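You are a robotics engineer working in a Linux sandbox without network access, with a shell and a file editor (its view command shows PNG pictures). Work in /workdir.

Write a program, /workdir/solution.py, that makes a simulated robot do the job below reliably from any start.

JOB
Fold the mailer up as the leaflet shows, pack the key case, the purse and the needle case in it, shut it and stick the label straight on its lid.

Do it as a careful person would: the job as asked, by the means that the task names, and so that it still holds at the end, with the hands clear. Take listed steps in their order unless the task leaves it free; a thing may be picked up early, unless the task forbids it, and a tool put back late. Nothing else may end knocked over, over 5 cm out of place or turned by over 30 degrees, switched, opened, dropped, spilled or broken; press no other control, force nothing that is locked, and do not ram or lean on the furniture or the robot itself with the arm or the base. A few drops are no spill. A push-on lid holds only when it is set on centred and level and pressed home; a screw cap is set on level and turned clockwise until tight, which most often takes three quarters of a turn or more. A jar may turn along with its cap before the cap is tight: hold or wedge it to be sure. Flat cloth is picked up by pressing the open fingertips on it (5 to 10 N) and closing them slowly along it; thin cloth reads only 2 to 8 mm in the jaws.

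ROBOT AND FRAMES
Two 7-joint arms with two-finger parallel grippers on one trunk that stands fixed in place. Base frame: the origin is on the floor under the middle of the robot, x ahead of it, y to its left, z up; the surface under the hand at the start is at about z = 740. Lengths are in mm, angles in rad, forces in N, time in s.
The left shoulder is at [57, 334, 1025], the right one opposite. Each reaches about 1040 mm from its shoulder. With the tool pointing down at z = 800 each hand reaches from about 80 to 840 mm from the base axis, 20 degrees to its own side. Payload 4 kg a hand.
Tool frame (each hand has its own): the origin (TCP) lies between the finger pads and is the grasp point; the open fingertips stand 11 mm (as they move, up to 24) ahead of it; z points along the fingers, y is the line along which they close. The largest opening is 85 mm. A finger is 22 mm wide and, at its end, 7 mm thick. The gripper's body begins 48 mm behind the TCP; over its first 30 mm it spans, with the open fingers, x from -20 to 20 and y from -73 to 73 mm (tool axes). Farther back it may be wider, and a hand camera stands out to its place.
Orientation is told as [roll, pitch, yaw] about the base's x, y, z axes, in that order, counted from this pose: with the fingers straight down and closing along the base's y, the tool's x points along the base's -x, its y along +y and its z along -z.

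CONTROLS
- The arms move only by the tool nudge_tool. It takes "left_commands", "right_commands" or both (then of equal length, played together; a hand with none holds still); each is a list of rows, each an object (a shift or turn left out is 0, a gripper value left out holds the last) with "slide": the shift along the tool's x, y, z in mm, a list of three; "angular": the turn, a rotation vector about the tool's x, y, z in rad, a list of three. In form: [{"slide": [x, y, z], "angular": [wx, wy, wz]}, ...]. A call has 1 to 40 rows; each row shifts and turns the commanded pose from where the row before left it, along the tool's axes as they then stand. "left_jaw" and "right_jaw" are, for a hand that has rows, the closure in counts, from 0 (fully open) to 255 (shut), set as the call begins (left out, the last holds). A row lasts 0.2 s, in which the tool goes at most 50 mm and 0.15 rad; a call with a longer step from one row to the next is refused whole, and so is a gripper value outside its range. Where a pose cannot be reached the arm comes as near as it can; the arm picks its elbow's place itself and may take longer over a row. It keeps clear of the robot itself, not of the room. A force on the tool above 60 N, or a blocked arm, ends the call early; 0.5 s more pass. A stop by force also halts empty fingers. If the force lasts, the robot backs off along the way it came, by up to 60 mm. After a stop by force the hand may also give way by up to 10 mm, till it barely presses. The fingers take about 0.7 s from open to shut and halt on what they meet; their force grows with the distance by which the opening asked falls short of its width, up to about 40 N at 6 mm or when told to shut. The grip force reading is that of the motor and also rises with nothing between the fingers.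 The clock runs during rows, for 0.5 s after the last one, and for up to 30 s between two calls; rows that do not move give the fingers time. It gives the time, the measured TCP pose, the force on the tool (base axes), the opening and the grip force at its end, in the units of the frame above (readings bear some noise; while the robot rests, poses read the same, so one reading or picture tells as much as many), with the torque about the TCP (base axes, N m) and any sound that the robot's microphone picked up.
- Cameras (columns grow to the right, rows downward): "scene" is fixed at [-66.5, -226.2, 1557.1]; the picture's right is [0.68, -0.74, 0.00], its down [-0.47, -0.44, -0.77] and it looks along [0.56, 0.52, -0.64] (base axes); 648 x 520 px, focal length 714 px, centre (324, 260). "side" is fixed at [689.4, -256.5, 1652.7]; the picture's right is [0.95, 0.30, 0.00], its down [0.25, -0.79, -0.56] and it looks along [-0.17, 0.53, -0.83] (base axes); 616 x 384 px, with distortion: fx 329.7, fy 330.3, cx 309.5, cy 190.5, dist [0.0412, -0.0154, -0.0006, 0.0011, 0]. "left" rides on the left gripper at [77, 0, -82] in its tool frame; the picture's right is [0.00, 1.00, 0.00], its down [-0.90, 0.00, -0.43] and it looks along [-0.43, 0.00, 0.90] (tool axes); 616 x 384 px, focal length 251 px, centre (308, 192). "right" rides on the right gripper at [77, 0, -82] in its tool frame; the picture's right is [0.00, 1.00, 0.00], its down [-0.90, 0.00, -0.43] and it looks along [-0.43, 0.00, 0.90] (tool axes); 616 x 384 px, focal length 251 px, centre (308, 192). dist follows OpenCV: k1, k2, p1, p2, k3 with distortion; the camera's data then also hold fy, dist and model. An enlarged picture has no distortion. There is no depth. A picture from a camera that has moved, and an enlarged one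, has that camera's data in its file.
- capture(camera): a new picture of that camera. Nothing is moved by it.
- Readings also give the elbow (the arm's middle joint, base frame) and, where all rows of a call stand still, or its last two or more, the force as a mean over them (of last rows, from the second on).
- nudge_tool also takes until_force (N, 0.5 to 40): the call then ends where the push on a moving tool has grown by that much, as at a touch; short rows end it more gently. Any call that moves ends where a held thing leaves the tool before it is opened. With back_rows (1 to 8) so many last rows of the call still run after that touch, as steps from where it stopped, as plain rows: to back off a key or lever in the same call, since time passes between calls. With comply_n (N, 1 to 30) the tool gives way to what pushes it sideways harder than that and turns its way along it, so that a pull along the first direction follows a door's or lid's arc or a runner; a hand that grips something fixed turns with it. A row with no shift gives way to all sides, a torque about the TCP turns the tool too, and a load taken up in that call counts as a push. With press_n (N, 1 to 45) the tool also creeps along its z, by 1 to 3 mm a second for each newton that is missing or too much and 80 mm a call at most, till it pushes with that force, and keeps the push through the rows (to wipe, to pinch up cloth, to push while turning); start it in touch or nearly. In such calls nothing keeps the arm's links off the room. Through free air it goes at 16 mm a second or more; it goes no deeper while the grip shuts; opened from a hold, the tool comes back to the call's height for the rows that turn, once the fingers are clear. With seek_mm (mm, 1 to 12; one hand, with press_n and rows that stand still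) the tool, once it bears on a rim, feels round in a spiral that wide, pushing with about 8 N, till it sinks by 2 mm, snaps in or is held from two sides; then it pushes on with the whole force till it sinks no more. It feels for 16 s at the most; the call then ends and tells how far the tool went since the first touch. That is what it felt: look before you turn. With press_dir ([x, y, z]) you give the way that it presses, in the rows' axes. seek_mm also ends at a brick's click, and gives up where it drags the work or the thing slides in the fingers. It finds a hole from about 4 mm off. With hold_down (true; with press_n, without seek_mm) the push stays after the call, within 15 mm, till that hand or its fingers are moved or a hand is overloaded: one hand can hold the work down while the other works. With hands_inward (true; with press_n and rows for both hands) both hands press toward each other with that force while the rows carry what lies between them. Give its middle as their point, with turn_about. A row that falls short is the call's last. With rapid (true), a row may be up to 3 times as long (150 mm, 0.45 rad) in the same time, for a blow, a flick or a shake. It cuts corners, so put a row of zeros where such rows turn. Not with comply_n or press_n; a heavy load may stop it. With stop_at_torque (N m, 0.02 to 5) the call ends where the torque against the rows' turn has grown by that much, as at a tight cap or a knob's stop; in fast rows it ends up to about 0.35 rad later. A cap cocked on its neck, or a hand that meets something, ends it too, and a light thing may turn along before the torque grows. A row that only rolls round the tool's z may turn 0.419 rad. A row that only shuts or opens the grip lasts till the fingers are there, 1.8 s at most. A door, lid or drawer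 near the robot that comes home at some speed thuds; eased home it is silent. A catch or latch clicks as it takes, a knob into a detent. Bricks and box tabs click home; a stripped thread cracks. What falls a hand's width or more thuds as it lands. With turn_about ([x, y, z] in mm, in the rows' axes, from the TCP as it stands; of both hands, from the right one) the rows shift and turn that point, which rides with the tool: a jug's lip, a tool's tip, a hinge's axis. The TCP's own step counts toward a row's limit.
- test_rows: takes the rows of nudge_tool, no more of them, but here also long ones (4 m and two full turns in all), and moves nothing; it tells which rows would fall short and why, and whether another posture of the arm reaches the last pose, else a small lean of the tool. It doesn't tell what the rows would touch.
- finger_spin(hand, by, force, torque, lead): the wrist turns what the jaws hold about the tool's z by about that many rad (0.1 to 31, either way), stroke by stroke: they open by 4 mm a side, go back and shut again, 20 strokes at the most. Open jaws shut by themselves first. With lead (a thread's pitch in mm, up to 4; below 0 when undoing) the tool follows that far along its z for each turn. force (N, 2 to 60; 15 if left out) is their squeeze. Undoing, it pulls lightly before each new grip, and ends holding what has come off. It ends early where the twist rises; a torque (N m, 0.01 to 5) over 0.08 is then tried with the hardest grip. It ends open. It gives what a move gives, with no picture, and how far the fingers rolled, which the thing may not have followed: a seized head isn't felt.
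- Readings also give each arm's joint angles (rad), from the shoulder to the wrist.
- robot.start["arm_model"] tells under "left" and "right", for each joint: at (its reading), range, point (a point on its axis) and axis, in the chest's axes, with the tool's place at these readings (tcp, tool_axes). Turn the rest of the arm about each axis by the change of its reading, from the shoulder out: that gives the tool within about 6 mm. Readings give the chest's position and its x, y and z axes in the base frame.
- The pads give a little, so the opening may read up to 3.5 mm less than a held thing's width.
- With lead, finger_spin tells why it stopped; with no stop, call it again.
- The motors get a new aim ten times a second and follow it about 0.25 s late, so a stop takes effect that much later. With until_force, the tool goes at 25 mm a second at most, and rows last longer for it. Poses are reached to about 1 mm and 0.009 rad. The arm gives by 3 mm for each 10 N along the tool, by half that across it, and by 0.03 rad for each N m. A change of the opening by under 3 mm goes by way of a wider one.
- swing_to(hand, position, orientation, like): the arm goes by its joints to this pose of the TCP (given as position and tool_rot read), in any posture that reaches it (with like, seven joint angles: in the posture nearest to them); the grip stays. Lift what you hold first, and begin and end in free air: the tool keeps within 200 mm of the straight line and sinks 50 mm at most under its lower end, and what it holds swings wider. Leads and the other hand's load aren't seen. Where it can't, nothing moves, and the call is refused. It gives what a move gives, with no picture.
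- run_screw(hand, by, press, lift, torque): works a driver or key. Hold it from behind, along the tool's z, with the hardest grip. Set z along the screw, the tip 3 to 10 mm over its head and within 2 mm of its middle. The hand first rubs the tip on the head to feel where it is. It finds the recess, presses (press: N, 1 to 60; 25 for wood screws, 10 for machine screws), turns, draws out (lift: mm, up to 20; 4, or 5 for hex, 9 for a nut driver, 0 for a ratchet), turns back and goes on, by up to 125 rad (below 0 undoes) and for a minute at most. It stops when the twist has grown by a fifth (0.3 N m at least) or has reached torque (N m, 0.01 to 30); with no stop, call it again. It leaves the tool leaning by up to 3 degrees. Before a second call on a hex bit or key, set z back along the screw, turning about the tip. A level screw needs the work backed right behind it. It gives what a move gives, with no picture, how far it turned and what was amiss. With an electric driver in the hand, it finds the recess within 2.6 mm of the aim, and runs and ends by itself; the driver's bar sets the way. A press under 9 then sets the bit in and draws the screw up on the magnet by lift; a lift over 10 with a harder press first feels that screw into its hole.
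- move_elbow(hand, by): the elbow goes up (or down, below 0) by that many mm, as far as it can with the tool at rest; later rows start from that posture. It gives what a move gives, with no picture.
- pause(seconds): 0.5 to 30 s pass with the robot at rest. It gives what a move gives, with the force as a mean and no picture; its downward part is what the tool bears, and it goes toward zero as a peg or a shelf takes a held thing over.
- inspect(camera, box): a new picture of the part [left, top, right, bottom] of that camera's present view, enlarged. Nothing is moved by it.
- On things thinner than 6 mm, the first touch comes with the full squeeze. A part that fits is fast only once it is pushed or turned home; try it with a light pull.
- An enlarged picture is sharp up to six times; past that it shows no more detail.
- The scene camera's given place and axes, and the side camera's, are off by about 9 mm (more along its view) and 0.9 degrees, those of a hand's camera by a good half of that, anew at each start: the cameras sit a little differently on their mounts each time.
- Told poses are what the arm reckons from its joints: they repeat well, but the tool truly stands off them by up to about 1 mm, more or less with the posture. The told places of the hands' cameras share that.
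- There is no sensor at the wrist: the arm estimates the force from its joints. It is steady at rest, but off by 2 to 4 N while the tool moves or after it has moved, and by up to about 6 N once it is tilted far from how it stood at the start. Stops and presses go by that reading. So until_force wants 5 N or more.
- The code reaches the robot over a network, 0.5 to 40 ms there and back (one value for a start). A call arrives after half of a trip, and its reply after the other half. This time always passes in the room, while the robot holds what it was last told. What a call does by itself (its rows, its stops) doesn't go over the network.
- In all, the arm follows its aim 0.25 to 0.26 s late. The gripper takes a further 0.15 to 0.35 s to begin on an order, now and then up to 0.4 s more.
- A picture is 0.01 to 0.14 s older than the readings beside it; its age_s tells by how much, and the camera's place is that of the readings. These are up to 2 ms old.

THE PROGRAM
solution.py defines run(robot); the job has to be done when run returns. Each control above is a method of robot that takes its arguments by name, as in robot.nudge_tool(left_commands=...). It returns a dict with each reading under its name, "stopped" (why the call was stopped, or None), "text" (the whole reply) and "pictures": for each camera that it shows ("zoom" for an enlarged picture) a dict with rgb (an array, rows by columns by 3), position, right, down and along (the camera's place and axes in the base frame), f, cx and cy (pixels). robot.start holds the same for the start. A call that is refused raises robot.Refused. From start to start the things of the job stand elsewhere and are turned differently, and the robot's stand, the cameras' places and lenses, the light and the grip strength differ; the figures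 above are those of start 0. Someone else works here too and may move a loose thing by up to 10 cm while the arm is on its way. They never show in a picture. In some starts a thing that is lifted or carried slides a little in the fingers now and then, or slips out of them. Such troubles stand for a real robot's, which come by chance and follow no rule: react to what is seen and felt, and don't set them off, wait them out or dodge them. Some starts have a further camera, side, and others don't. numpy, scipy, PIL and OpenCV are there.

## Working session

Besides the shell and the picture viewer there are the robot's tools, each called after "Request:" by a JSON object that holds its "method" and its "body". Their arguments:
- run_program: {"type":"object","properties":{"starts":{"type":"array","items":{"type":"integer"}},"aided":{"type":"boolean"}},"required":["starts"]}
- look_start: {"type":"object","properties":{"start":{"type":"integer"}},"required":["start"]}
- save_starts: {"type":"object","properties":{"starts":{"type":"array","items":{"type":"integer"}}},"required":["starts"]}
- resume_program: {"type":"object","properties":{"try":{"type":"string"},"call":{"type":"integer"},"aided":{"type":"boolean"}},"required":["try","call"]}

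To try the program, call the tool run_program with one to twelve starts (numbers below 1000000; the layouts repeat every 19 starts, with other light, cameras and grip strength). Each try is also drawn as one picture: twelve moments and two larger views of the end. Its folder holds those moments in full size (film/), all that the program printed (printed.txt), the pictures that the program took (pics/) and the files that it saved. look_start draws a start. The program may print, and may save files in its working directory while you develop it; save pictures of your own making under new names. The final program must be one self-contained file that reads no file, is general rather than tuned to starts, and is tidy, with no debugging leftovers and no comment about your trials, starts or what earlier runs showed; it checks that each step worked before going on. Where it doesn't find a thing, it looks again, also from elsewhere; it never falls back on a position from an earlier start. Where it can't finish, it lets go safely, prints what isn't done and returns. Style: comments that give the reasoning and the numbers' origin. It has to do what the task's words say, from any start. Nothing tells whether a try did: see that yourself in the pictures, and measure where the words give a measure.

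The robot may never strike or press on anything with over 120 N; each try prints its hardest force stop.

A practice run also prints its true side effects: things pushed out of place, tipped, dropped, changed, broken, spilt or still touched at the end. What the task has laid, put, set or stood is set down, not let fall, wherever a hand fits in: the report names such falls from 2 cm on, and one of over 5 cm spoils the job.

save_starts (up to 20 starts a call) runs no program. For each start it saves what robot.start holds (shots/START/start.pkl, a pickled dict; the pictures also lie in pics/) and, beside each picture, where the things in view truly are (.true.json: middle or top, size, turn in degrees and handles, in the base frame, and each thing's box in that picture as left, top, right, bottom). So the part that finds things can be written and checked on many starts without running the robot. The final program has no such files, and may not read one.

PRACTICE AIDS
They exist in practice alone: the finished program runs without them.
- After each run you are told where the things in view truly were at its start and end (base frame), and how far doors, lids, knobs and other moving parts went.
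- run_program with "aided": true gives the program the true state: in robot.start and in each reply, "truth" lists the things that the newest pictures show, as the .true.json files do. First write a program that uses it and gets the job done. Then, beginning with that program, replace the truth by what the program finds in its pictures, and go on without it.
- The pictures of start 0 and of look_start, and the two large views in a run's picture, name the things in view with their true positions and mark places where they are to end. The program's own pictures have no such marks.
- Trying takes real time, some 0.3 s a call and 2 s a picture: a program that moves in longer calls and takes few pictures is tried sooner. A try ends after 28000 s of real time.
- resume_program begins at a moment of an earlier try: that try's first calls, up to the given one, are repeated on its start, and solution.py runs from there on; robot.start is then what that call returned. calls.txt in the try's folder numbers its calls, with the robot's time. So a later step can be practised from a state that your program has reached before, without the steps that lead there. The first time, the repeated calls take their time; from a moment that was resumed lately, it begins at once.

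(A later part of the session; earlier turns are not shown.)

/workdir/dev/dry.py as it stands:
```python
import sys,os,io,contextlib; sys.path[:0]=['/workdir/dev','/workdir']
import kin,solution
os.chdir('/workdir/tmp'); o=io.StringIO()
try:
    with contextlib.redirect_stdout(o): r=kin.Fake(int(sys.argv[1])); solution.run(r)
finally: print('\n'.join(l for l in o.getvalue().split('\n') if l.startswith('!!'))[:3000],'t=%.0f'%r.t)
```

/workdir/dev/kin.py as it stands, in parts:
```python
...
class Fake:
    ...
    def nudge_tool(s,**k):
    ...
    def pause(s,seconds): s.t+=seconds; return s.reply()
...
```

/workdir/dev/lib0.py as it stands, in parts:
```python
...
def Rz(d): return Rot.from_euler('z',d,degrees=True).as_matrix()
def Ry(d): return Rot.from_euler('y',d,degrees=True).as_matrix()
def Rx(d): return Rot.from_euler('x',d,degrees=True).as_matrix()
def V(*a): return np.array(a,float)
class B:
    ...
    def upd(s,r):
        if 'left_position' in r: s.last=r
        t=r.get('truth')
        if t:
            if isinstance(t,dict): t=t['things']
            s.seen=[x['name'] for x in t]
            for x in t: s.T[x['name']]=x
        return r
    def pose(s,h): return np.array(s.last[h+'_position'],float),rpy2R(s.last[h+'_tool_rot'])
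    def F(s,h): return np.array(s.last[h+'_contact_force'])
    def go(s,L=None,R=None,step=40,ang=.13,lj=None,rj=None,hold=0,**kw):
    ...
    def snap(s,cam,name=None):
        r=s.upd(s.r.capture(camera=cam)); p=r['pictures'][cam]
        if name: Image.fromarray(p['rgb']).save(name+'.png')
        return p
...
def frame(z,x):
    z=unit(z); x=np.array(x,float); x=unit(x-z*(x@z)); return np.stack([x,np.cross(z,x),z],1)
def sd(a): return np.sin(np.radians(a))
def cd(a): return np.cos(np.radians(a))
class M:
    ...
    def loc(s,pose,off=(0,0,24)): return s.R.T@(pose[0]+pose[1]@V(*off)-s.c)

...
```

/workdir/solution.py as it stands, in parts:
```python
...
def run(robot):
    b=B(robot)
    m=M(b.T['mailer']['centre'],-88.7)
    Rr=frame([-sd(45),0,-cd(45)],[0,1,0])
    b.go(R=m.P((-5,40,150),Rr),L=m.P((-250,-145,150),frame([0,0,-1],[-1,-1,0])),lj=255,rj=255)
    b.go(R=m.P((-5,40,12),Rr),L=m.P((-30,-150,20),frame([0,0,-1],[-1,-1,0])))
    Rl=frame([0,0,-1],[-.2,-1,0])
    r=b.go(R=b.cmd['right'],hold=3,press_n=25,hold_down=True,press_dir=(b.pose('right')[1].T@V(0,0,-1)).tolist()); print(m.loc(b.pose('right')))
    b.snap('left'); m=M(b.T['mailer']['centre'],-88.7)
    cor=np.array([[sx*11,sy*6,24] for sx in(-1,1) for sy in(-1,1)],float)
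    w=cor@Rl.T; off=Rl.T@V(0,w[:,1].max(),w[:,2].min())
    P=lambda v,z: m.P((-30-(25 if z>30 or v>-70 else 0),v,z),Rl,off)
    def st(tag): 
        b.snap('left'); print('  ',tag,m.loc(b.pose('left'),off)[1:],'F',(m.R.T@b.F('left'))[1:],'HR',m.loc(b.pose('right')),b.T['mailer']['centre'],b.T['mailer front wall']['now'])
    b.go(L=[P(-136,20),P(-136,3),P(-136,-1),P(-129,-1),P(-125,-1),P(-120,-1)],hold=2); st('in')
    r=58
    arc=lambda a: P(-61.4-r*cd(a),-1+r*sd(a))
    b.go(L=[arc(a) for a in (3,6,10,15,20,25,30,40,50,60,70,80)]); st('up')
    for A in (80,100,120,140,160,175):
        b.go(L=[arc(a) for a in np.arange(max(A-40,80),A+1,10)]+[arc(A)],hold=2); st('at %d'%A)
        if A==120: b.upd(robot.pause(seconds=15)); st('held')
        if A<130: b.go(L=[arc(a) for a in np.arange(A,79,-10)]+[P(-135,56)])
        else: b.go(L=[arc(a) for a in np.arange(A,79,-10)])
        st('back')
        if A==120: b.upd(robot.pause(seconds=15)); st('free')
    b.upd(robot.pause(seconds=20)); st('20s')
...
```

Request:
{"method": "run_program", "body": {"starts": [12], "aided": true}}

```text
start 12: the program ran to its end; ended at 103 s after 47 calls; force stops 0; side effects: or box is still touched; picture: runs/011_start12/film.png
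truly, at the start (base frame, mm): mailer middle [516.0, 251.0, 741.0], turned -89.0 degrees; key case middle [454.0, 633.0, 748.0], turned 70.0 degrees; mailer inside top [520.0, 251.0, 743.0], turned -89.0 degrees; purse middle [682.0, 603.0, 749.0], turned 159.0 degrees; needle case middle [645.0, 478.0, 748.0], turned 106.0 degrees; label middle [651.0, 0.0, 815.0], turned -75.0 degrees; mailer right front ear middle [425.0, 126.0, 741.0], turned to -0.0 degrees (shut 90.0, open 0.0); mailer left inner wall middle [511.0, 459.0, 741.0], turned to 0.0 degrees (shut 90.0, open 0.0); mailer right wall top middle [521.0, 80.0, 741.0], turned to 0.0 degrees (shut 90.0, open 0.0); mailer right inner wall middle [521.0, 43.0, 741.0], turned to 0.0 degrees (shut 90.0, open 0.0); mailer right outer wall middle [520.0, 118.0, 741.0], turned to 0.0 degrees (shut 90.0, open 0.0); mailer left wall top middle [512.0, 421.0, 741.0], turned to 0.0 degrees (shut 90.0, open 0.0); mailer front wall middle [421.0, 248.0, 741.0], turned to 0.0 degrees (shut 90.0, open 0.0); mailer left outer wall middle [513.0, 384.0, 741.0], turned to 0.0 degrees (shut 90.0, open 0.0); mailer left front ear middle [419.0, 371.0, 741.0], turned to -0.0 degrees (shut 90.0, open 0.0); mailer left back ear middle [608.0, 375.0, 741.0], turned to 0.0 degrees (shut 90.0, open 0.0)
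truly, at the end (base frame, mm): mailer middle [522.0, 254.0, 741.0], turned -89.0 degrees; key case middle [454.0, 633.0, 748.0], turned 70.0 degrees; mailer inside top [526.0, 254.0, 743.0], turned -89.0 degrees; purse middle [682.0, 603.0, 749.0], turned 159.0 degrees; needle case middle [645.0, 478.0, 748.0], turned 106.0 degrees; label middle [651.0, 0.0, 815.0], turned -75.0 degrees; mailer back wall middle [619.0, 256.0, 741.0], turned to 0.0 degrees (shut 90.0, open 0.0); mailer left outer wall middle [520.0, 387.0, 742.0], turned to 0.3 degrees (shut 90.0, open 0.0); mailer front wall middle [427.0, 253.0, 742.0], turned to 0.1 degrees (shut 90.0, open 0.0); mailer right back ear middle [619.0, 134.0, 742.0], turned to 0.1 degrees (shut 90.0, open 0.0); mailer right outer wall middle [525.0, 121.0, 742.0], turned to 0.0 degrees (shut 90.0, open 0.0); mailer left front ear middle [426.0, 375.0, 742.0], turned to 0.0 degrees (shut 90.0, open 0.0); mailer left wall top middle [519.0, 425.0, 742.0], turned to -0.0 degrees (shut 90.0, open 0.0); mailer left back ear middle [615.0, 379.0, 742.0], turned to 0.2 degrees (shut 90.0, open 0.0); mailer lid middle [713.0, 258.0, 741.0], turned to -0.0 degrees (shut 90.0, open 0.0); mailer right wall top middle [526.0, 84.0, 742.0], turned to -0.0 degrees (shut 90.0, open 0.0)
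truly, parts that move: mailer right front ear turns from 90 (shut) to 0 (open) degrees: -0 at the start, -0 to -0 on the way, 0 at the end; mailer left inner wall turns from 90 (shut) to 0 (open) degrees: 0 at the start, 0 to 0 on the way, -0 at the end; mailer right wall top turns from 90 (shut) to 0 (open) degrees: 0 at the start, 0 to 0 on the way, -0 at the end; mailer right inner wall turns from 90 (shut) to 0 (open) degrees: 0 at the start, 0 to 0 on the way, 0 at the end; mailer right outer wall turns from 90 (shut) to 0 (open) degrees: 0 at the start, 0 to 0.1 on the way, 0 at the end; mailer left wall top turns from 90 (shut) to 0 (open) degrees: 0 at the start, 0 to 0 on the way, -0 at the end; mailer front wall turns from 90 (shut) to 0 (open) degrees: 0 at the start, 0 to 0.1 on the way, 0.1 at the end; mailer left outer wall turns from 90 (shut) to 0 (open) degrees: 0 at the start, 0 to 0.3 on the way, 0.3 at the end
[-6.9 42.1  6.2]
   in [-127.8   -0.2] F [-9.9  6.4] HR [-6.4 42.2  6.1] [520.0, 253.0, 741.0] -0.0
   up [-72.  57.] F [ 1.4 -0.3] HR [-7.2 44.7  6.4] [523.0, 254.0, 741.0] 0.0
   at 80 [-72.2  57. ] F [ 2.4 -0.2] HR [-7.2 44.7  6.4] [523.0, 254.0, 741.0] 0.0
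   back [-134.8   57. ] F [ 0.8 -0.1] HR [-7.2 44.7  6.4] [523.0, 254.0, 741.0] 0.0
   at 100 [-51.6  56.6] F [ 0.7 -0.1] HR [-7.3 44.8  6.4] [523.0, 254.0, 741.0] 0.0
   back [-134.8   57. ] F [1.5 0.9] HR [-7.3 44.8  6.4] [523.0, 254.0, 741.0] 0.0
   at 120 [-32.3  49.5] F [0.2 0.4] HR [-7.3 44.8  6.4] [523.0, 254.0, 741.0] 0.0
   held [-32.3  49.5] F [0.3 2. ] HR [-7.5 44.8  6.4] [523.0, 254.0, 741.0] 0.0
   back [-134.3   55.4] F [ 2.3 -0.2] HR [-7.5 44.8  6.4] [523.0, 254.0, 741.0] 0.0
   free [-134.3   55.5] F [ 0.5 -1.5] HR [-7.7 44.8  6.4] [523.0, 254.0, 741.0] 0.0
   at 140 [-16.2  36.4] F [ 1.6 -0.3] HR [-7.7 44.8  6.4] [523.0, 254.0, 741.0] 0.0
   back [-71.2  56.6] F [2.1 0.9] HR [-7.7 44.8  6.4] [523.0, 254.0, 741.0] 0.0
   at 160 [-6.6 18.2] F [3.6 0.9] HR [-7.7 44.9  6.1] [523.0, 254.0, 741.0] 0.1
   back [-71.2  56.1] F [0.3 0.7] HR [-7.7 44.9  6.1] [523.0, 254.0, 741.0] 0.1
   at 175 [-3.6  3.4] F [-0.3  1.8] HR [-7.7 44.9  6. ] [523.0, 254.0, 741.0] 0.1
   back [-66.5  56.7] F [1.  0.6] HR [-7.7 44.9  6. ] [523.0, 254.0, 741.0] 0.1
   20s [-66.4  56.5] F [1.5 0.1] HR [-7.9 44.9  6. ] [523.0, 254.0, 741.0] 0.1
   rev [-70.   54.9] F [1.6 1.7] HR [-7.9 44.9  6. ] [522.0, 254.0, 741.0] 0.1
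   free [ 0.  55.1] F [1.1 0.7] HR [-7.9 44.9  6. ] [522.0, 254.0, 741.0] 0.1
   rev [-94.9  39.8] F [-0.   0.8] HR [-7.9 44.9  6. ] [522.0, 254.0, 741.0] 0.1
   free [ 0.5 54.7] F [0.3 0.3] HR [-8.  44.9  6. ] [522.0, 254.0, 741.0] 0.1
```

```bash
cd /workdir; d=$(ls -d runs/*|tail -1); grep -v OFF $d/printed.txt | head -8
```

```text
[-6.9 42.1  6.2]
   in [-127.8   -0.2] F [-9.9  6.4] HR [-6.4 42.2  6.1] [520.0, 253.0, 741.0] -0.0
   up [-72.  57.] F [ 1.4 -0.3] HR [-7.2 44.7  6.4] [523.0, 254.0, 741.0] 0.0
   at 80 [-72.2  57. ] F [ 2.4 -0.2] HR [-7.2 44.7  6.4] [523.0, 254.0, 741.0] 0.0
   back [-134.8   57. ] F [ 0.8 -0.1] HR [-7.2 44.7  6.4] [523.0, 254.0, 741.0] 0.0
   at 100 [-51.6  56.6] F [ 0.7 -0.1] HR [-7.3 44.8  6.4] [523.0, 254.0, 741.0] 0.0
   back [-134.8   57. ] F [1.5 0.9] HR [-7.3 44.8  6.4] [523.0, 254.0, 741.0] 0.0
   at 120 [-32.3  49.5] F [0.2 0.4] HR [-7.3 44.8  6.4] [523.0, 254.0, 741.0] 0.0
```

```bash
cd /workdir; cat dev/lib0.py - > solution.py <<'EOF'
def run(robot):
    b=B(robot)
    m=M(b.T['mailer']['centre'],-88.7)
    Rr=frame([-sd(35),0,-cd(35)],[0,1,0])
    b.go(R=m.P((-25,20,150),Rr),L=m.P((-250,-145,150),frame([0,0,-1],[-1,1,0])),lj=255,rj=255)
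    b.go(R=m.P((-25,20,12),Rr),L=m.P((-30,-150,20),frame([0,0,-1],[-1,0,0])))
    r=b.go(R=b.cmd['right'],hold=3,press_n=35,hold_down=True,press_dir=(b.pose('right')[1].T@V(0,0,-1)).tolist())
    cor=np.array([[sx*11,sy*6,24] for sx in(-1,1) for sy in(-1,1)],float)
    Rx_=frame([0,0,-1],[0,-1,0])
    b.snap('left')
    for name,Rl in (('x11',Rz(-11)@Rx_),('x45',Rz(-45)@Rx_),('y',Rz(-90)@Rx_),('x0',Rx_),('x0lean+4',Rx(4)@Rx_),('x0lean-4',Rx(-4)@Rx_),('x30roll',Ry(-10)@Rx_)):
      for pre,dz in ((5,-1),(8,-1),(8,-3)):
        m=M(b.T['mailer']['centre'],-88.7)
        w=cor@Rl.T; off=Rl.T@V(0,w[:,1].max(),w[:,2].min())
        P=lambda v,z: m.P((-30,v,z),Rl,off)
        r=69-pre
        b.go(L=[P(-136,20),P(-135,3),P(-135,dz),P(-131,dz),P(-130.5+pre/2,dz),P(-130.5+pre,dz)],hold=1)
        s=(m.loc(b.pose('left'),off)[1:],(m.R.T@b.F('left'))[1:])
        b.go(L=[P(-61.4-r*cd(a),dz+r*sd(a)) for a in (1,2,3,4.5,6,8,10,12,14)])
        b.snap('left'); print(name,pre,dz,*s,m.loc(b.pose('left'),off)[1:],b.T['mailer']['centre'][0],'->',b.T['mailer front wall']['now'])
        b.go(L=[P(-136,15),P(-136,20),P(-120,20),P(-120,2),P(-120,20)])
EOF
python3 dev/dry.py 12
```

```text
 t=135
```

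Request:
{"method": "run_program", "body": {"starts": [12], "aided": true}}

```text
start 12: the program ran to its end; ended at 140 s after 88 calls; force stops 0; side effects: or box is still touched; picture: runs/012_start12/film.png
truly, at the start (base frame, mm): mailer middle [516.0, 251.0, 741.0], turned -89.0 degrees; key case middle [454.0, 633.0, 748.0], turned 70.0 degrees; mailer inside top [520.0, 251.0, 743.0], turned -89.0 degrees; purse middle [682.0, 603.0, 749.0], turned 159.0 degrees; needle case middle [645.0, 478.0, 748.0], turned 106.0 degrees; label middle [651.0, 0.0, 815.0], turned -75.0 degrees; mailer right front ear middle [425.0, 126.0, 741.0], turned to -0.0 degrees (shut 90.0, open 0.0); mailer left inner wall middle [511.0, 459.0, 741.0], turned to 0.0 degrees (shut 90.0, open 0.0); mailer right wall top middle [521.0, 80.0, 741.0], turned to 0.0 degrees (shut 90.0, open 0.0); mailer right inner wall middle [521.0, 43.0, 741.0], turned to 0.0 degrees (shut 90.0, open 0.0); mailer right outer wall middle [520.0, 118.0, 741.0], turned to 0.0 degrees (shut 90.0, open 0.0); mailer left wall top middle [512.0, 421.0, 741.0], turned to 0.0 degrees (shut 90.0, open 0.0); mailer front wall middle [421.0, 248.0, 741.0], turned to 0.0 degrees (shut 90.0, open 0.0); mailer left outer wall middle [513.0, 384.0, 741.0], turned to 0.0 degrees (shut 90.0, open 0.0); mailer left front ear middle [419.0, 371.0, 741.0], turned to -0.0 degrees (shut 90.0, open 0.0); mailer left back ear middle [608.0, 375.0, 741.0], turned to 0.0 degrees (shut 90.0, open 0.0)
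truly, at the end (base frame, mm): mailer middle [523.0, 256.0, 741.0], turned -89.0 degrees; key case middle [454.0, 633.0, 748.0], turned 70.0 degrees; mailer inside top [527.0, 256.0, 743.0], turned -89.0 degrees; purse middle [682.0, 603.0, 749.0], turned 159.0 degrees; needle case middle [645.0, 478.0, 748.0], turned 106.0 degrees; label middle [651.0, 0.0, 815.0], turned -75.0 degrees; mailer front wall middle [428.0, 254.0, 742.0], turned to 0.0 degrees (shut 90.0, open 0.0); mailer back wall middle [620.0, 258.0, 741.0], turned to 0.0 degrees (shut 90.0, open 0.0); mailer left front ear middle [427.0, 377.0, 742.0], turned to 0.0 degrees (shut 90.0, open 0.0); mailer left outer wall middle [521.0, 389.0, 742.0], turned to 0.1 degrees (shut 90.0, open 0.0); mailer left back ear middle [616.0, 380.0, 742.0], turned to 0.1 degrees (shut 90.0, open 0.0); mailer right outer wall middle [526.0, 123.0, 742.0], turned to 0.2 degrees (shut 90.0, open 0.0); mailer right back ear middle [620.0, 135.0, 742.0], turned to 0.1 degrees (shut 90.0, open 0.0); mailer left wall top middle [520.0, 427.0, 742.0], turned to -0.0 degrees (shut 90.0, open 0.0); mailer right front ear middle [431.0, 132.0, 742.0], turned to 0.0 degrees (shut 90.0, open 0.0); mailer lid middle [714.0, 259.0, 742.0], turned to -0.0 degrees (shut 90.0, open 0.0)
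truly, parts that move: mailer right front ear turns from 90 (shut) to 0 (open) degrees: -0 at the start, -0 to -0 on the way, 0 at the end; mailer left inner wall turns from 90 (shut) to 0 (open) degrees: 0 at the start, 0 to 0 on the way, 0 at the end; mailer right wall top turns from 90 (shut) to 0 (open) degrees: 0 at the start, 0 to 0 on the way, 0 at the end; mailer right inner wall turns from 90 (shut) to 0 (open) degrees: 0 at the start, 0 to 0 on the way, 0 at the end; mailer right outer wall turns from 90 (shut) to 0 (open) degrees: 0 at the start, 0 to 0.3 on the way, 0.2 at the end; mailer left wall top turns from 90 (shut) to 0 (open) degrees: 0 at the start, 0 to 0 on the way, -0 at the end; mailer front wall turns from 90 (shut) to 0 (open) degrees: 0 at the start, 0 to 10.4 on the way, 0 at the end; mailer left outer wall turns from 90 (shut) to 0 (open) degrees: 0 at the start, 0 to 0.2 on the way, 0.1 at the end
x11 5 -1 [-128.9   -0.1] [-5.   6.1] [-123.7   15.4] 520.0 -> 0.3
x11 8 -1 [-129.5   -0.2] [-10.1   5.8] [-127.4   11.6] 521.0 -> 10.0
x11 8 -3 [-129.3   -0.2] [-10.2  12.7] [-128.     9.4] 522.0 -> 8.0
x45 5 -1 [-129.4    0. ] [-6.   6.1] [-128.3   12.4] 522.0 -> 9.5
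x45 8 -1 [-128.6   -0.1] [-6.3  6.4] [-127.5   11.6] 522.0 -> 9.9
x45 8 -3 [-129.4   -0.3] [-9.7 11.8] [-127.7   10.2] 522.0 -> 8.7
y 5 -1 [-129.7   -0. ] [-6.4  6.4] [-128.1   13.2] 522.0 -> 10.4
y 8 -1 [-129.1    0. ] [-7.3  4.2] [-127.9   12.2] 522.0 -> 10.2
y 8 -3 [-129.4   -0.2] [-7.  10.9] [-128.1   10.4] 522.0 -> 8.8
x0 5 -1 [-129.6    0.2] [-5.3  7. ] [-128.6   13. ] 522.0 -> 8.8
x0 8 -1 [-129.6   -0.1] [-9.3  6.4] [-128.5   12.1] 522.0 -> 10.2
x0 8 -3 [-129.4   -0.1] [-8.2 13.3] [-128.6   10.3] 523.0 -> 8.8
x0lean+4 5 -1 [-130.2   -0.1] [-5.6  5.8] [-124.5   15.3] 523.0 -> 0.0
x0lean+4 8 -1 [-130.3   -0.2] [-8.4  5.2] [-128.8   12. ] 523.0 -> 10.1
x0lean+4 8 -3 [-130.3   -0.6] [-7.9 10.2] [-129.3   10.4] 523.0 -> 9.0
x0lean-4 5 -1 [-130.5   -0.2] [-5.1  3.4] [-129.    13.9] 523.0 -> 9.9
x0lean-4 8 -1 [-130.1   -0.2] [-8.4  2.8] [-129.1   12.3] 523.0 -> 10.4
x0lean-4 8 -3 [-130.3   -0.1] [-8.4  8.3] [-129.3   10.4] 523.0 -> 8.7
x30roll 5 -1 [-130.     0.1] [-4.2  1.5] [-124.1   15.8] 523.0 -> 0.0
x30roll 8 -1 [-129.9    0.4] [-7.7  3.3] [-128.4   12.3] 523.0 -> 10.0
x30roll 8 -3 [-129.9   -0.3] [-7.8  5.1] [-128.6   11.1] 523.0 -> 9.5
```

```bash
cd /workdir
python3 - <<'EOF'
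t=open('runs/011_start12/solution.py').read()
t=t.replace("(3,6,10,15,20,25,30,40,50,60,70,80)","(1,2,3,4.5,6,8,10,12,14,17,20,25,30,35,40,50,60,70,80)").replace("press_n=25","press_n=35").replace("(-5,40,","(-5,30,").replace("'HR',m.loc(b.pose('right')),","")
t=t.replace("-30-(25 if z>30 or v>-70 else 0)","-25-(30 if z>50 or v>-70 else 0)")
open('solution.py','w').write(t)
EOF
python3 dev/dry.py 12
```

```text
 t=100
```

Request:
{"method": "run_program", "body": {"starts": [12], "aided": true}}

```text
start 12: the program ran to its end; ended at 104 s after 47 calls; force stops 0; side effects: or box is still touched; picture: runs/013_start12/film.png
truly, at the start (base frame, mm): mailer middle [516.0, 251.0, 741.0], turned -89.0 degrees; key case middle [454.0, 633.0, 748.0], turned 70.0 degrees; mailer inside top [520.0, 251.0, 743.0], turned -89.0 degrees; purse middle [682.0, 603.0, 749.0], turned 159.0 degrees; needle case middle [645.0, 478.0, 748.0], turned 106.0 degrees; label middle [651.0, 0.0, 815.0], turned -75.0 degrees; mailer right front ear middle [425.0, 126.0, 741.0], turned to -0.0 degrees (shut 90.0, open 0.0); mailer left inner wall middle [511.0, 459.0, 741.0], turned to 0.0 degrees (shut 90.0, open 0.0); mailer right wall top middle [521.0, 80.0, 741.0], turned to 0.0 degrees (shut 90.0, open 0.0); mailer right inner wall middle [521.0, 43.0, 741.0], turned to 0.0 degrees (shut 90.0, open 0.0); mailer right outer wall middle [520.0, 118.0, 741.0], turned to 0.0 degrees (shut 90.0, open 0.0); mailer left wall top middle [512.0, 421.0, 741.0], turned to 0.0 degrees (shut 90.0, open 0.0); mailer front wall middle [421.0, 248.0, 741.0], turned to 0.0 degrees (shut 90.0, open 0.0); mailer left outer wall middle [513.0, 384.0, 741.0],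 turned to 0.0 degrees (shut 90.0, open 0.0); mailer left front ear middle [419.0, 371.0, 741.0], turned to -0.0 degrees (shut 90.0, open 0.0); mailer left back ear middle [608.0, 375.0, 741.0], turned to 0.0 degrees (shut 90.0, open 0.0)
truly, at the end (base frame, mm): mailer middle [523.0, 256.0, 741.0], turned -89.0 degrees; key case middle [454.0, 633.0, 748.0], turned 70.0 degrees; mailer inside top [527.0, 256.0, 743.0], turned -89.0 degrees; purse middle [682.0, 603.0, 749.0], turned 159.0 degrees; needle case middle [645.0, 478.0, 748.0], turned 106.0 degrees; label middle [651.0, 0.0, 815.0], turned -75.0 degrees; mailer back wall middle [619.0, 258.0, 741.0], turned to 0.0 degrees (shut 90.0, open 0.0); mailer left outer wall middle [520.0, 389.0, 742.0], turned to 0.4 degrees (shut 90.0, open 0.0); mailer front wall middle [427.0, 254.0, 743.0], turned to 2.5 degrees (shut 90.0, open 0.0); mailer right outer wall middle [525.0, 123.0, 742.0], turned to 0.0 degrees (shut 90.0, open 0.0); mailer right back ear middle [620.0, 136.0, 742.0], turned to 0.1 degrees (shut 90.0, open 0.0); mailer left front ear middle [425.0, 377.0, 743.0], turned to -0.0 degrees (shut 90.0, open 0.0); mailer left wall top middle [519.0, 427.0, 742.0], turned to -0.0 degrees (shut 90.0, open 0.0); mailer left back ear middle [615.0, 381.0, 742.0], turned to 0.2 degrees (shut 90.0, open 0.0); mailer lid middle [713.0, 260.0, 741.0], turned to -0.0 degrees (shut 90.0, open 0.0); mailer right wall top middle [526.0, 85.0, 742.0], turned to -0.0 degrees (shut 90.0, open 0.0)
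truly, parts that move: mailer right front ear turns from 90 (shut) to 0 (open) degrees: -0 at the start, -0 to 0.1 on the way, 0.1 at the end; mailer left inner wall turns from 90 (shut) to 0 (open) degrees: 0 at the start, 0 to 0 on the way, -0 at the end; mailer right wall top turns from 90 (shut) to 0 (open) degrees: 0 at the start, 0 to 0 on the way, -0 at the end; mailer right inner wall turns from 90 (shut) to 0 (open) degrees: 0 at the start, 0 to 0 on the way, 0 at the end; mailer right outer wall turns from 90 (shut) to 0 (open) degrees: 0 at the start, 0 to 0 on the way, 0 at the end; mailer left wall top turns from 90 (shut) to 0 (open) degrees: 0 at the start, 0 to 0 on the way, -0 at the end; mailer front wall turns from 90 (shut) to 0 (open) degrees: 0 at the start, 0 to 2.5 on the way, 2.5 at the end; mailer left outer wall turns from 90 (shut) to 0 (open) degrees: 0 at the start, 0 to 0.4 on the way, 0.4 at the end
[-5.9 31.8  5.9]
   in [-127.5   -0.1] F [-8.5  6.1] [520.0, 254.0, 741.0] -0.0
   up [-72.4  57.3] F [2.1 1.6] [522.0, 255.0, 741.0] 2.3
   at 80 [-71.9  56.5] F [1.5 1.9] [522.0, 255.0, 741.0] 2.3
   back [-135.3   56.4] F [ 0.9 -0.3] [522.0, 255.0, 741.0] 2.4
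   at 100 [-51.2  56.4] F [2.  0.9] [522.0, 255.0, 741.0] 2.4
   back [-135.4   56.5] F [-0.1  0. ] [522.0, 255.0, 741.0] 2.4
   at 120 [-32.4  49.2] F [0.5 2.1] [522.0, 255.0, 741.0] 2.4
   held [-32.4  49.3] F [0.2 3.3] [522.0, 256.0, 741.0] 2.4
   back [-135.2   56.8] F [-0.  -1.3] [522.0, 256.0, 741.0] 2.4
   free [-135.2   55.8] F [-0.6 -1.4] [522.0, 256.0, 741.0] 2.4
   at 140 [-17.2  36.2] F [0.1 2.5] [522.0, 256.0, 741.0] 2.4
   back [-71.5  56.8] F [0.5 1.1] [522.0, 256.0, 741.0] 2.4
   at 160 [-7.  18.7] F [1.2 1.2] [522.0, 256.0, 741.0] 2.4
   back [-71.7  56.5] F [1.6 0.4] [522.0, 256.0, 741.0] 2.4
   at 175 [-3.7  4.2] F [0.4 0. ] [522.0, 256.0, 741.0] 2.4
   back [-67.3  56.9] F [2.7 0.3] [522.0, 256.0, 741.0] 2.4
   20s [-67.   56.6] F [ 1.7 -0.3] [523.0, 256.0, 741.0] 2.5
   rev [-70.2  55.1] F [1.9 0.6] [523.0, 256.0, 741.0] 2.5
   free [-0.5 55.4] F [0.5 1.9] [523.0, 256.0, 741.0] 2.5
   rev [-95.   39.6] F [1.6 1. ] [523.0, 256.0, 741.0] 2.5
   free [ 0.7 54.7] F [ 1.7 -0.7] [523.0, 256.0, 741.0] 2.5
```

```bash
cd /workdir; cat dev/lib0.py - > solution.py <<'EOF'
def run(robot):
    b=B(robot)
    m=M(b.T['mailer']['centre'],-88.7)
    Rr=frame([-sd(45),0,-cd(45)],[0,1,0])
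    b.go(R=m.P((-5,30,150),Rr),L=m.P((-250,-145,150),frame([0,0,-1],[-1,-1,0])),lj=255,rj=255)
    b.go(R=m.P((-5,30,12),Rr),L=m.P((-30,-150,20),frame([0,0,-1],[-1,-1,0])))
    Rl=frame([0,0,-1],[-.2,-1,0])
    r=b.go(R=b.cmd['right'],hold=3,press_n=35,hold_down=True,press_dir=(b.pose('right')[1].T@V(0,0,-1)).tolist()); print(m.loc(b.pose('right')))
    b.snap('left'); m=M(b.T['mailer']['centre'],-88.7)
    cor=np.array([[sx*11,sy*6,24] for sx in(-1,1) for sy in(-1,1)],float)
    w=cor@Rl.T; off=Rl.T@V(0,w[:,1].max(),w[:,2].min())
    P=lambda v,z: m.P((-25-(30 if z>50 or v>-70 else 0),v,z),Rl,off)
    def st(tag): 
        b.snap('left'); print('  ',tag,m.loc(b.pose('left'),off)[1:],'F',(m.R.T@b.F('left'))[1:],b.T['mailer']['centre'][0],b.T['mailer front wall']['now'])
    b.go(L=[P(-136,20),P(-136,3),P(-136,-1),P(-131,-1)],hold=1)
    d=(Rl.T@V(0,1,0)).tolist(); up=Rl.T@V(0,0,1)
    b.upd(robot.nudge_tool(left_commands=[{'slide':[0,0,0]}]*2,press_n=14,press_dir=d)); st('in')
    for dz in (1,1,1,1.5,2,2):
        b.upd(robot.nudge_tool(left_commands=[{'slide':(up*dz).tolist()}]*5,press_n=14,press_dir=d)); st('up')
    b.cmd['left']=(b.pose('left')[0],m.R@Rl)
    if b.T['mailer front wall']['now']<20: return
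    r=58
    arc=lambda a: P(-61.4-r*cd(a),-1+r*sd(a))
    b.go(L=[arc(a) for a in (50,60,70,80)]); st('up')
    for A in (80,100,120,140,160,175):
        b.go(L=[arc(a) for a in np.arange(max(A-40,80),A+1,10)]+[arc(A)],hold=2); st('at %d'%A)
        if A==120: b.upd(robot.pause(seconds=15)); st('held')
        if A<130: b.go(L=[arc(a) for a in np.arange(A,79,-10)]+[P(-135,56)])
        else: b.go(L=[arc(a) for a in np.arange(A,79,-10)])
        st('back')
        if A==120: b.upd(robot.pause(seconds=15)); st('free')
    b.upd(robot.pause(seconds=20)); st('20s')
    b.go(L=[P(-72,90),P(10,90),P(10,55)])
    for v in (-70,-95):
        b.go(L=P(v,55 if v>-80 else 51),step=10,hold=2); st('rev')
        b.go(L=P(0,55),step=15); st('free')
EOF
python3 dev/dry.py 12
```

```text
 t=21
```

Request:
{"method": "run_program", "body": {"starts": [12], "aided": true}}

```text
start 12: the program ran to its end; ended at 110 s after 60 calls; force stops 1, the hardest at 60 N; side effects: or box is still touched; picture: runs/014_start12/film.png
truly, at the start (base frame, mm): mailer middle [516.0, 251.0, 741.0], turned -89.0 degrees; key case middle [454.0, 633.0, 748.0], turned 70.0 degrees; mailer inside top [520.0, 251.0, 743.0], turned -89.0 degrees; purse middle [682.0, 603.0, 749.0], turned 159.0 degrees; needle case middle [645.0, 478.0, 748.0], turned 106.0 degrees; label middle [651.0, 0.0, 815.0], turned -75.0 degrees; mailer right front ear middle [425.0, 126.0, 741.0], turned to -0.0 degrees (shut 90.0, open 0.0); mailer left inner wall middle [511.0, 459.0, 741.0], turned to 0.0 degrees (shut 90.0, open 0.0); mailer right wall top middle [521.0, 80.0, 741.0], turned to 0.0 degrees (shut 90.0, open 0.0); mailer right inner wall middle [521.0, 43.0, 741.0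], turned to 0.0 degrees (shut 90.0, open 0.0); mailer right outer wall middle [520.0, 118.0, 741.0], turned to 0.0 degrees (shut 90.0, open 0.0); mailer left wall top middle [512.0, 421.0, 741.0], turned to 0.0 degrees (shut 90.0, open 0.0); mailer front wall middle [421.0, 248.0, 741.0], turned to 0.0 degrees (shut 90.0, open 0.0); mailer left outer wall middle [513.0, 384.0, 741.0], turned to 0.0 degrees (shut 90.0, open 0.0); mailer left front ear middle [419.0, 371.0, 741.0], turned to -0.0 degrees (shut 90.0, open 0.0); mailer left back ear middle [608.0, 375.0, 741.0], turned to 0.0 degrees (shut 90.0, open 0.0)
truly, at the end (base frame, mm): mailer middle [528.0, 257.0, 741.0], turned -89.0 degrees; key case middle [454.0, 633.0, 748.0], turned 70.0 degrees; mailer inside top [532.0, 257.0, 743.0], turned -89.0 degrees; purse middle [682.0, 603.0, 749.0], turned 159.0 degrees; needle case middle [645.0, 478.0, 748.0], turned 106.0 degrees; label middle [651.0, 0.0, 815.0], turned -75.0 degrees; mailer back wall middle [624.0, 258.0, 741.0], turned to 0.0 degrees (shut 90.0, open 0.0); mailer front wall middle [434.0, 255.0, 753.0], turned to 20.3 degrees (shut 90.0, open 0.0); mailer left outer wall middle [526.0, 390.0, 742.0], turned to 0.1 degrees (shut 90.0, open 0.0); mailer left front ear middle [433.0, 378.0, 753.0], turned to 0.0 degrees (shut 90.0, open 0.0); mailer right outer wall middle [530.0, 124.0, 742.0], turned to 0.1 degrees (shut 90.0, open 0.0); mailer right back ear middle [624.0, 136.0, 742.0], turned to 0.0 degrees (shut 90.0, open 0.0); mailer left wall top middle [525.0, 428.0, 742.0], turned to -0.1 degrees (shut 90.0, open 0.0); mailer left back ear middle [621.0, 381.0, 742.0], turned to 0.1 degrees (shut 90.0, open 0.0); mailer right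 wall top middle [530.0, 86.0, 742.0], turned to -0.0 degrees (shut 90.0, open 0.0); mailer lid middle [718.0, 259.0, 741.0], turned to -0.0 degrees (shut 90.0, open 0.0)
truly, parts that move: mailer right front ear turns from 90 (shut) to 0 (open) degrees: -0 at the start, -0 to -0 on the way, 0 at the end; mailer left inner wall turns from 90 (shut) to 0 (open) degrees: 0 at the start, -0.1 to 0 on the way, -0.1 at the end; mailer right wall top turns from 90 (shut) to 0 (open) degrees: 0 at the start, 0 to 0 on the way, -0 at the end; mailer right inner wall turns from 90 (shut) to 0 (open) degrees: 0 at the start, 0 to 0 on the way, 0 at the end; mailer right outer wall turns from 90 (shut) to 0 (open) degrees: 0 at the start, 0 to 0.7 on the way, 0.1 at the end; mailer left wall top turns from 90 (shut) to 0 (open) degrees: 0 at the start, -0.1 to 0 on the way, -0.1 at the end; mailer front wall turns from 90 (shut) to 0 (open) degrees: 0 at the start, 0 to 36.5 on the way, 20.3 at the end; mailer left outer wall turns from 90 (shut) to 0 (open) degrees: 0 at the start, 0 to 0.3 on the way, 0.1 at the end
[-6.6 32.1  5.9]
   in [-128.     0.1] F [-9.1  7.8] 520.0 0.1
   up [-124.     1.7] F [-12.4  -0.2] 523.0 1.6
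   up [-122.8    6.1] F [-12.3  -0.9] 524.0 5.3
   up [-120.5   11.3] F [-13.    0.8] 526.0 9.4
   up [-118.6   19. ] F [-12.7   0.6] 526.0 15.9
   up [-114.6   29.6] F [-10.6  -0.1] 526.0 25.3
   up [-108.1   41.2] F [-9.3  4.9] 526.0 36.5
  stopped: stopped in row 4 (right hand): the force on the tool passed its limit 
   up [-93.2  54.2] F [1.3 1.3] 528.0 20.3
   at 80 [-72.   56.7] F [-0.3  0. ] 528.0 20.3
   back [-135.5   56.5] F [-0.3  2. ] 528.0 20.3
   at 100 [-51.1  56.8] F [1.  1.8] 528.0 20.3
   back [-135.    56.4] F [0.3 2.7] 528.0 20.3
   at 120 [-32.7  49.7] F [1.5 0.8] 528.0 20.3
   held [-32.7  49.8] F [0.3 1.4] 528.0 20.3
   back [-135.8   56.7] F [-0.   0.9] 528.0 20.3
   free [-135.4   56.5] F [ 0.2 -0.3] 528.0 20.3
   at 140 [-17.4  36.3] F [0.5 1.3] 528.0 20.3
   back [-71.4  56.8] F [1.2 0.7] 528.0 20.3
   at 160 [-7.6 19. ] F [2.3 2.5] 528.0 20.3
   back [-71.6  56.4] F [0.6 2. ] 528.0 20.3
   at 175 [-4.3  3.9] F [2.6 2.9] 528.0 20.3
   back [-66.8  57.1] F [ 0.7 -1.6] 528.0 20.3
   20s [-66.8  57.1] F [ 0.6 -1.2] 528.0 20.3
   rev [-70.4  55.2] F [1.2 1. ] 528.0 20.3
   free [-0.6 55.6] F [0.3 0.7] 528.0 20.3
   rev [-95.5  51.3] F [ 1.7 -1. ] 528.0 20.3
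   free [-0.5 55.1] F [ 1.9 -0.2] 528.0 20.3
```

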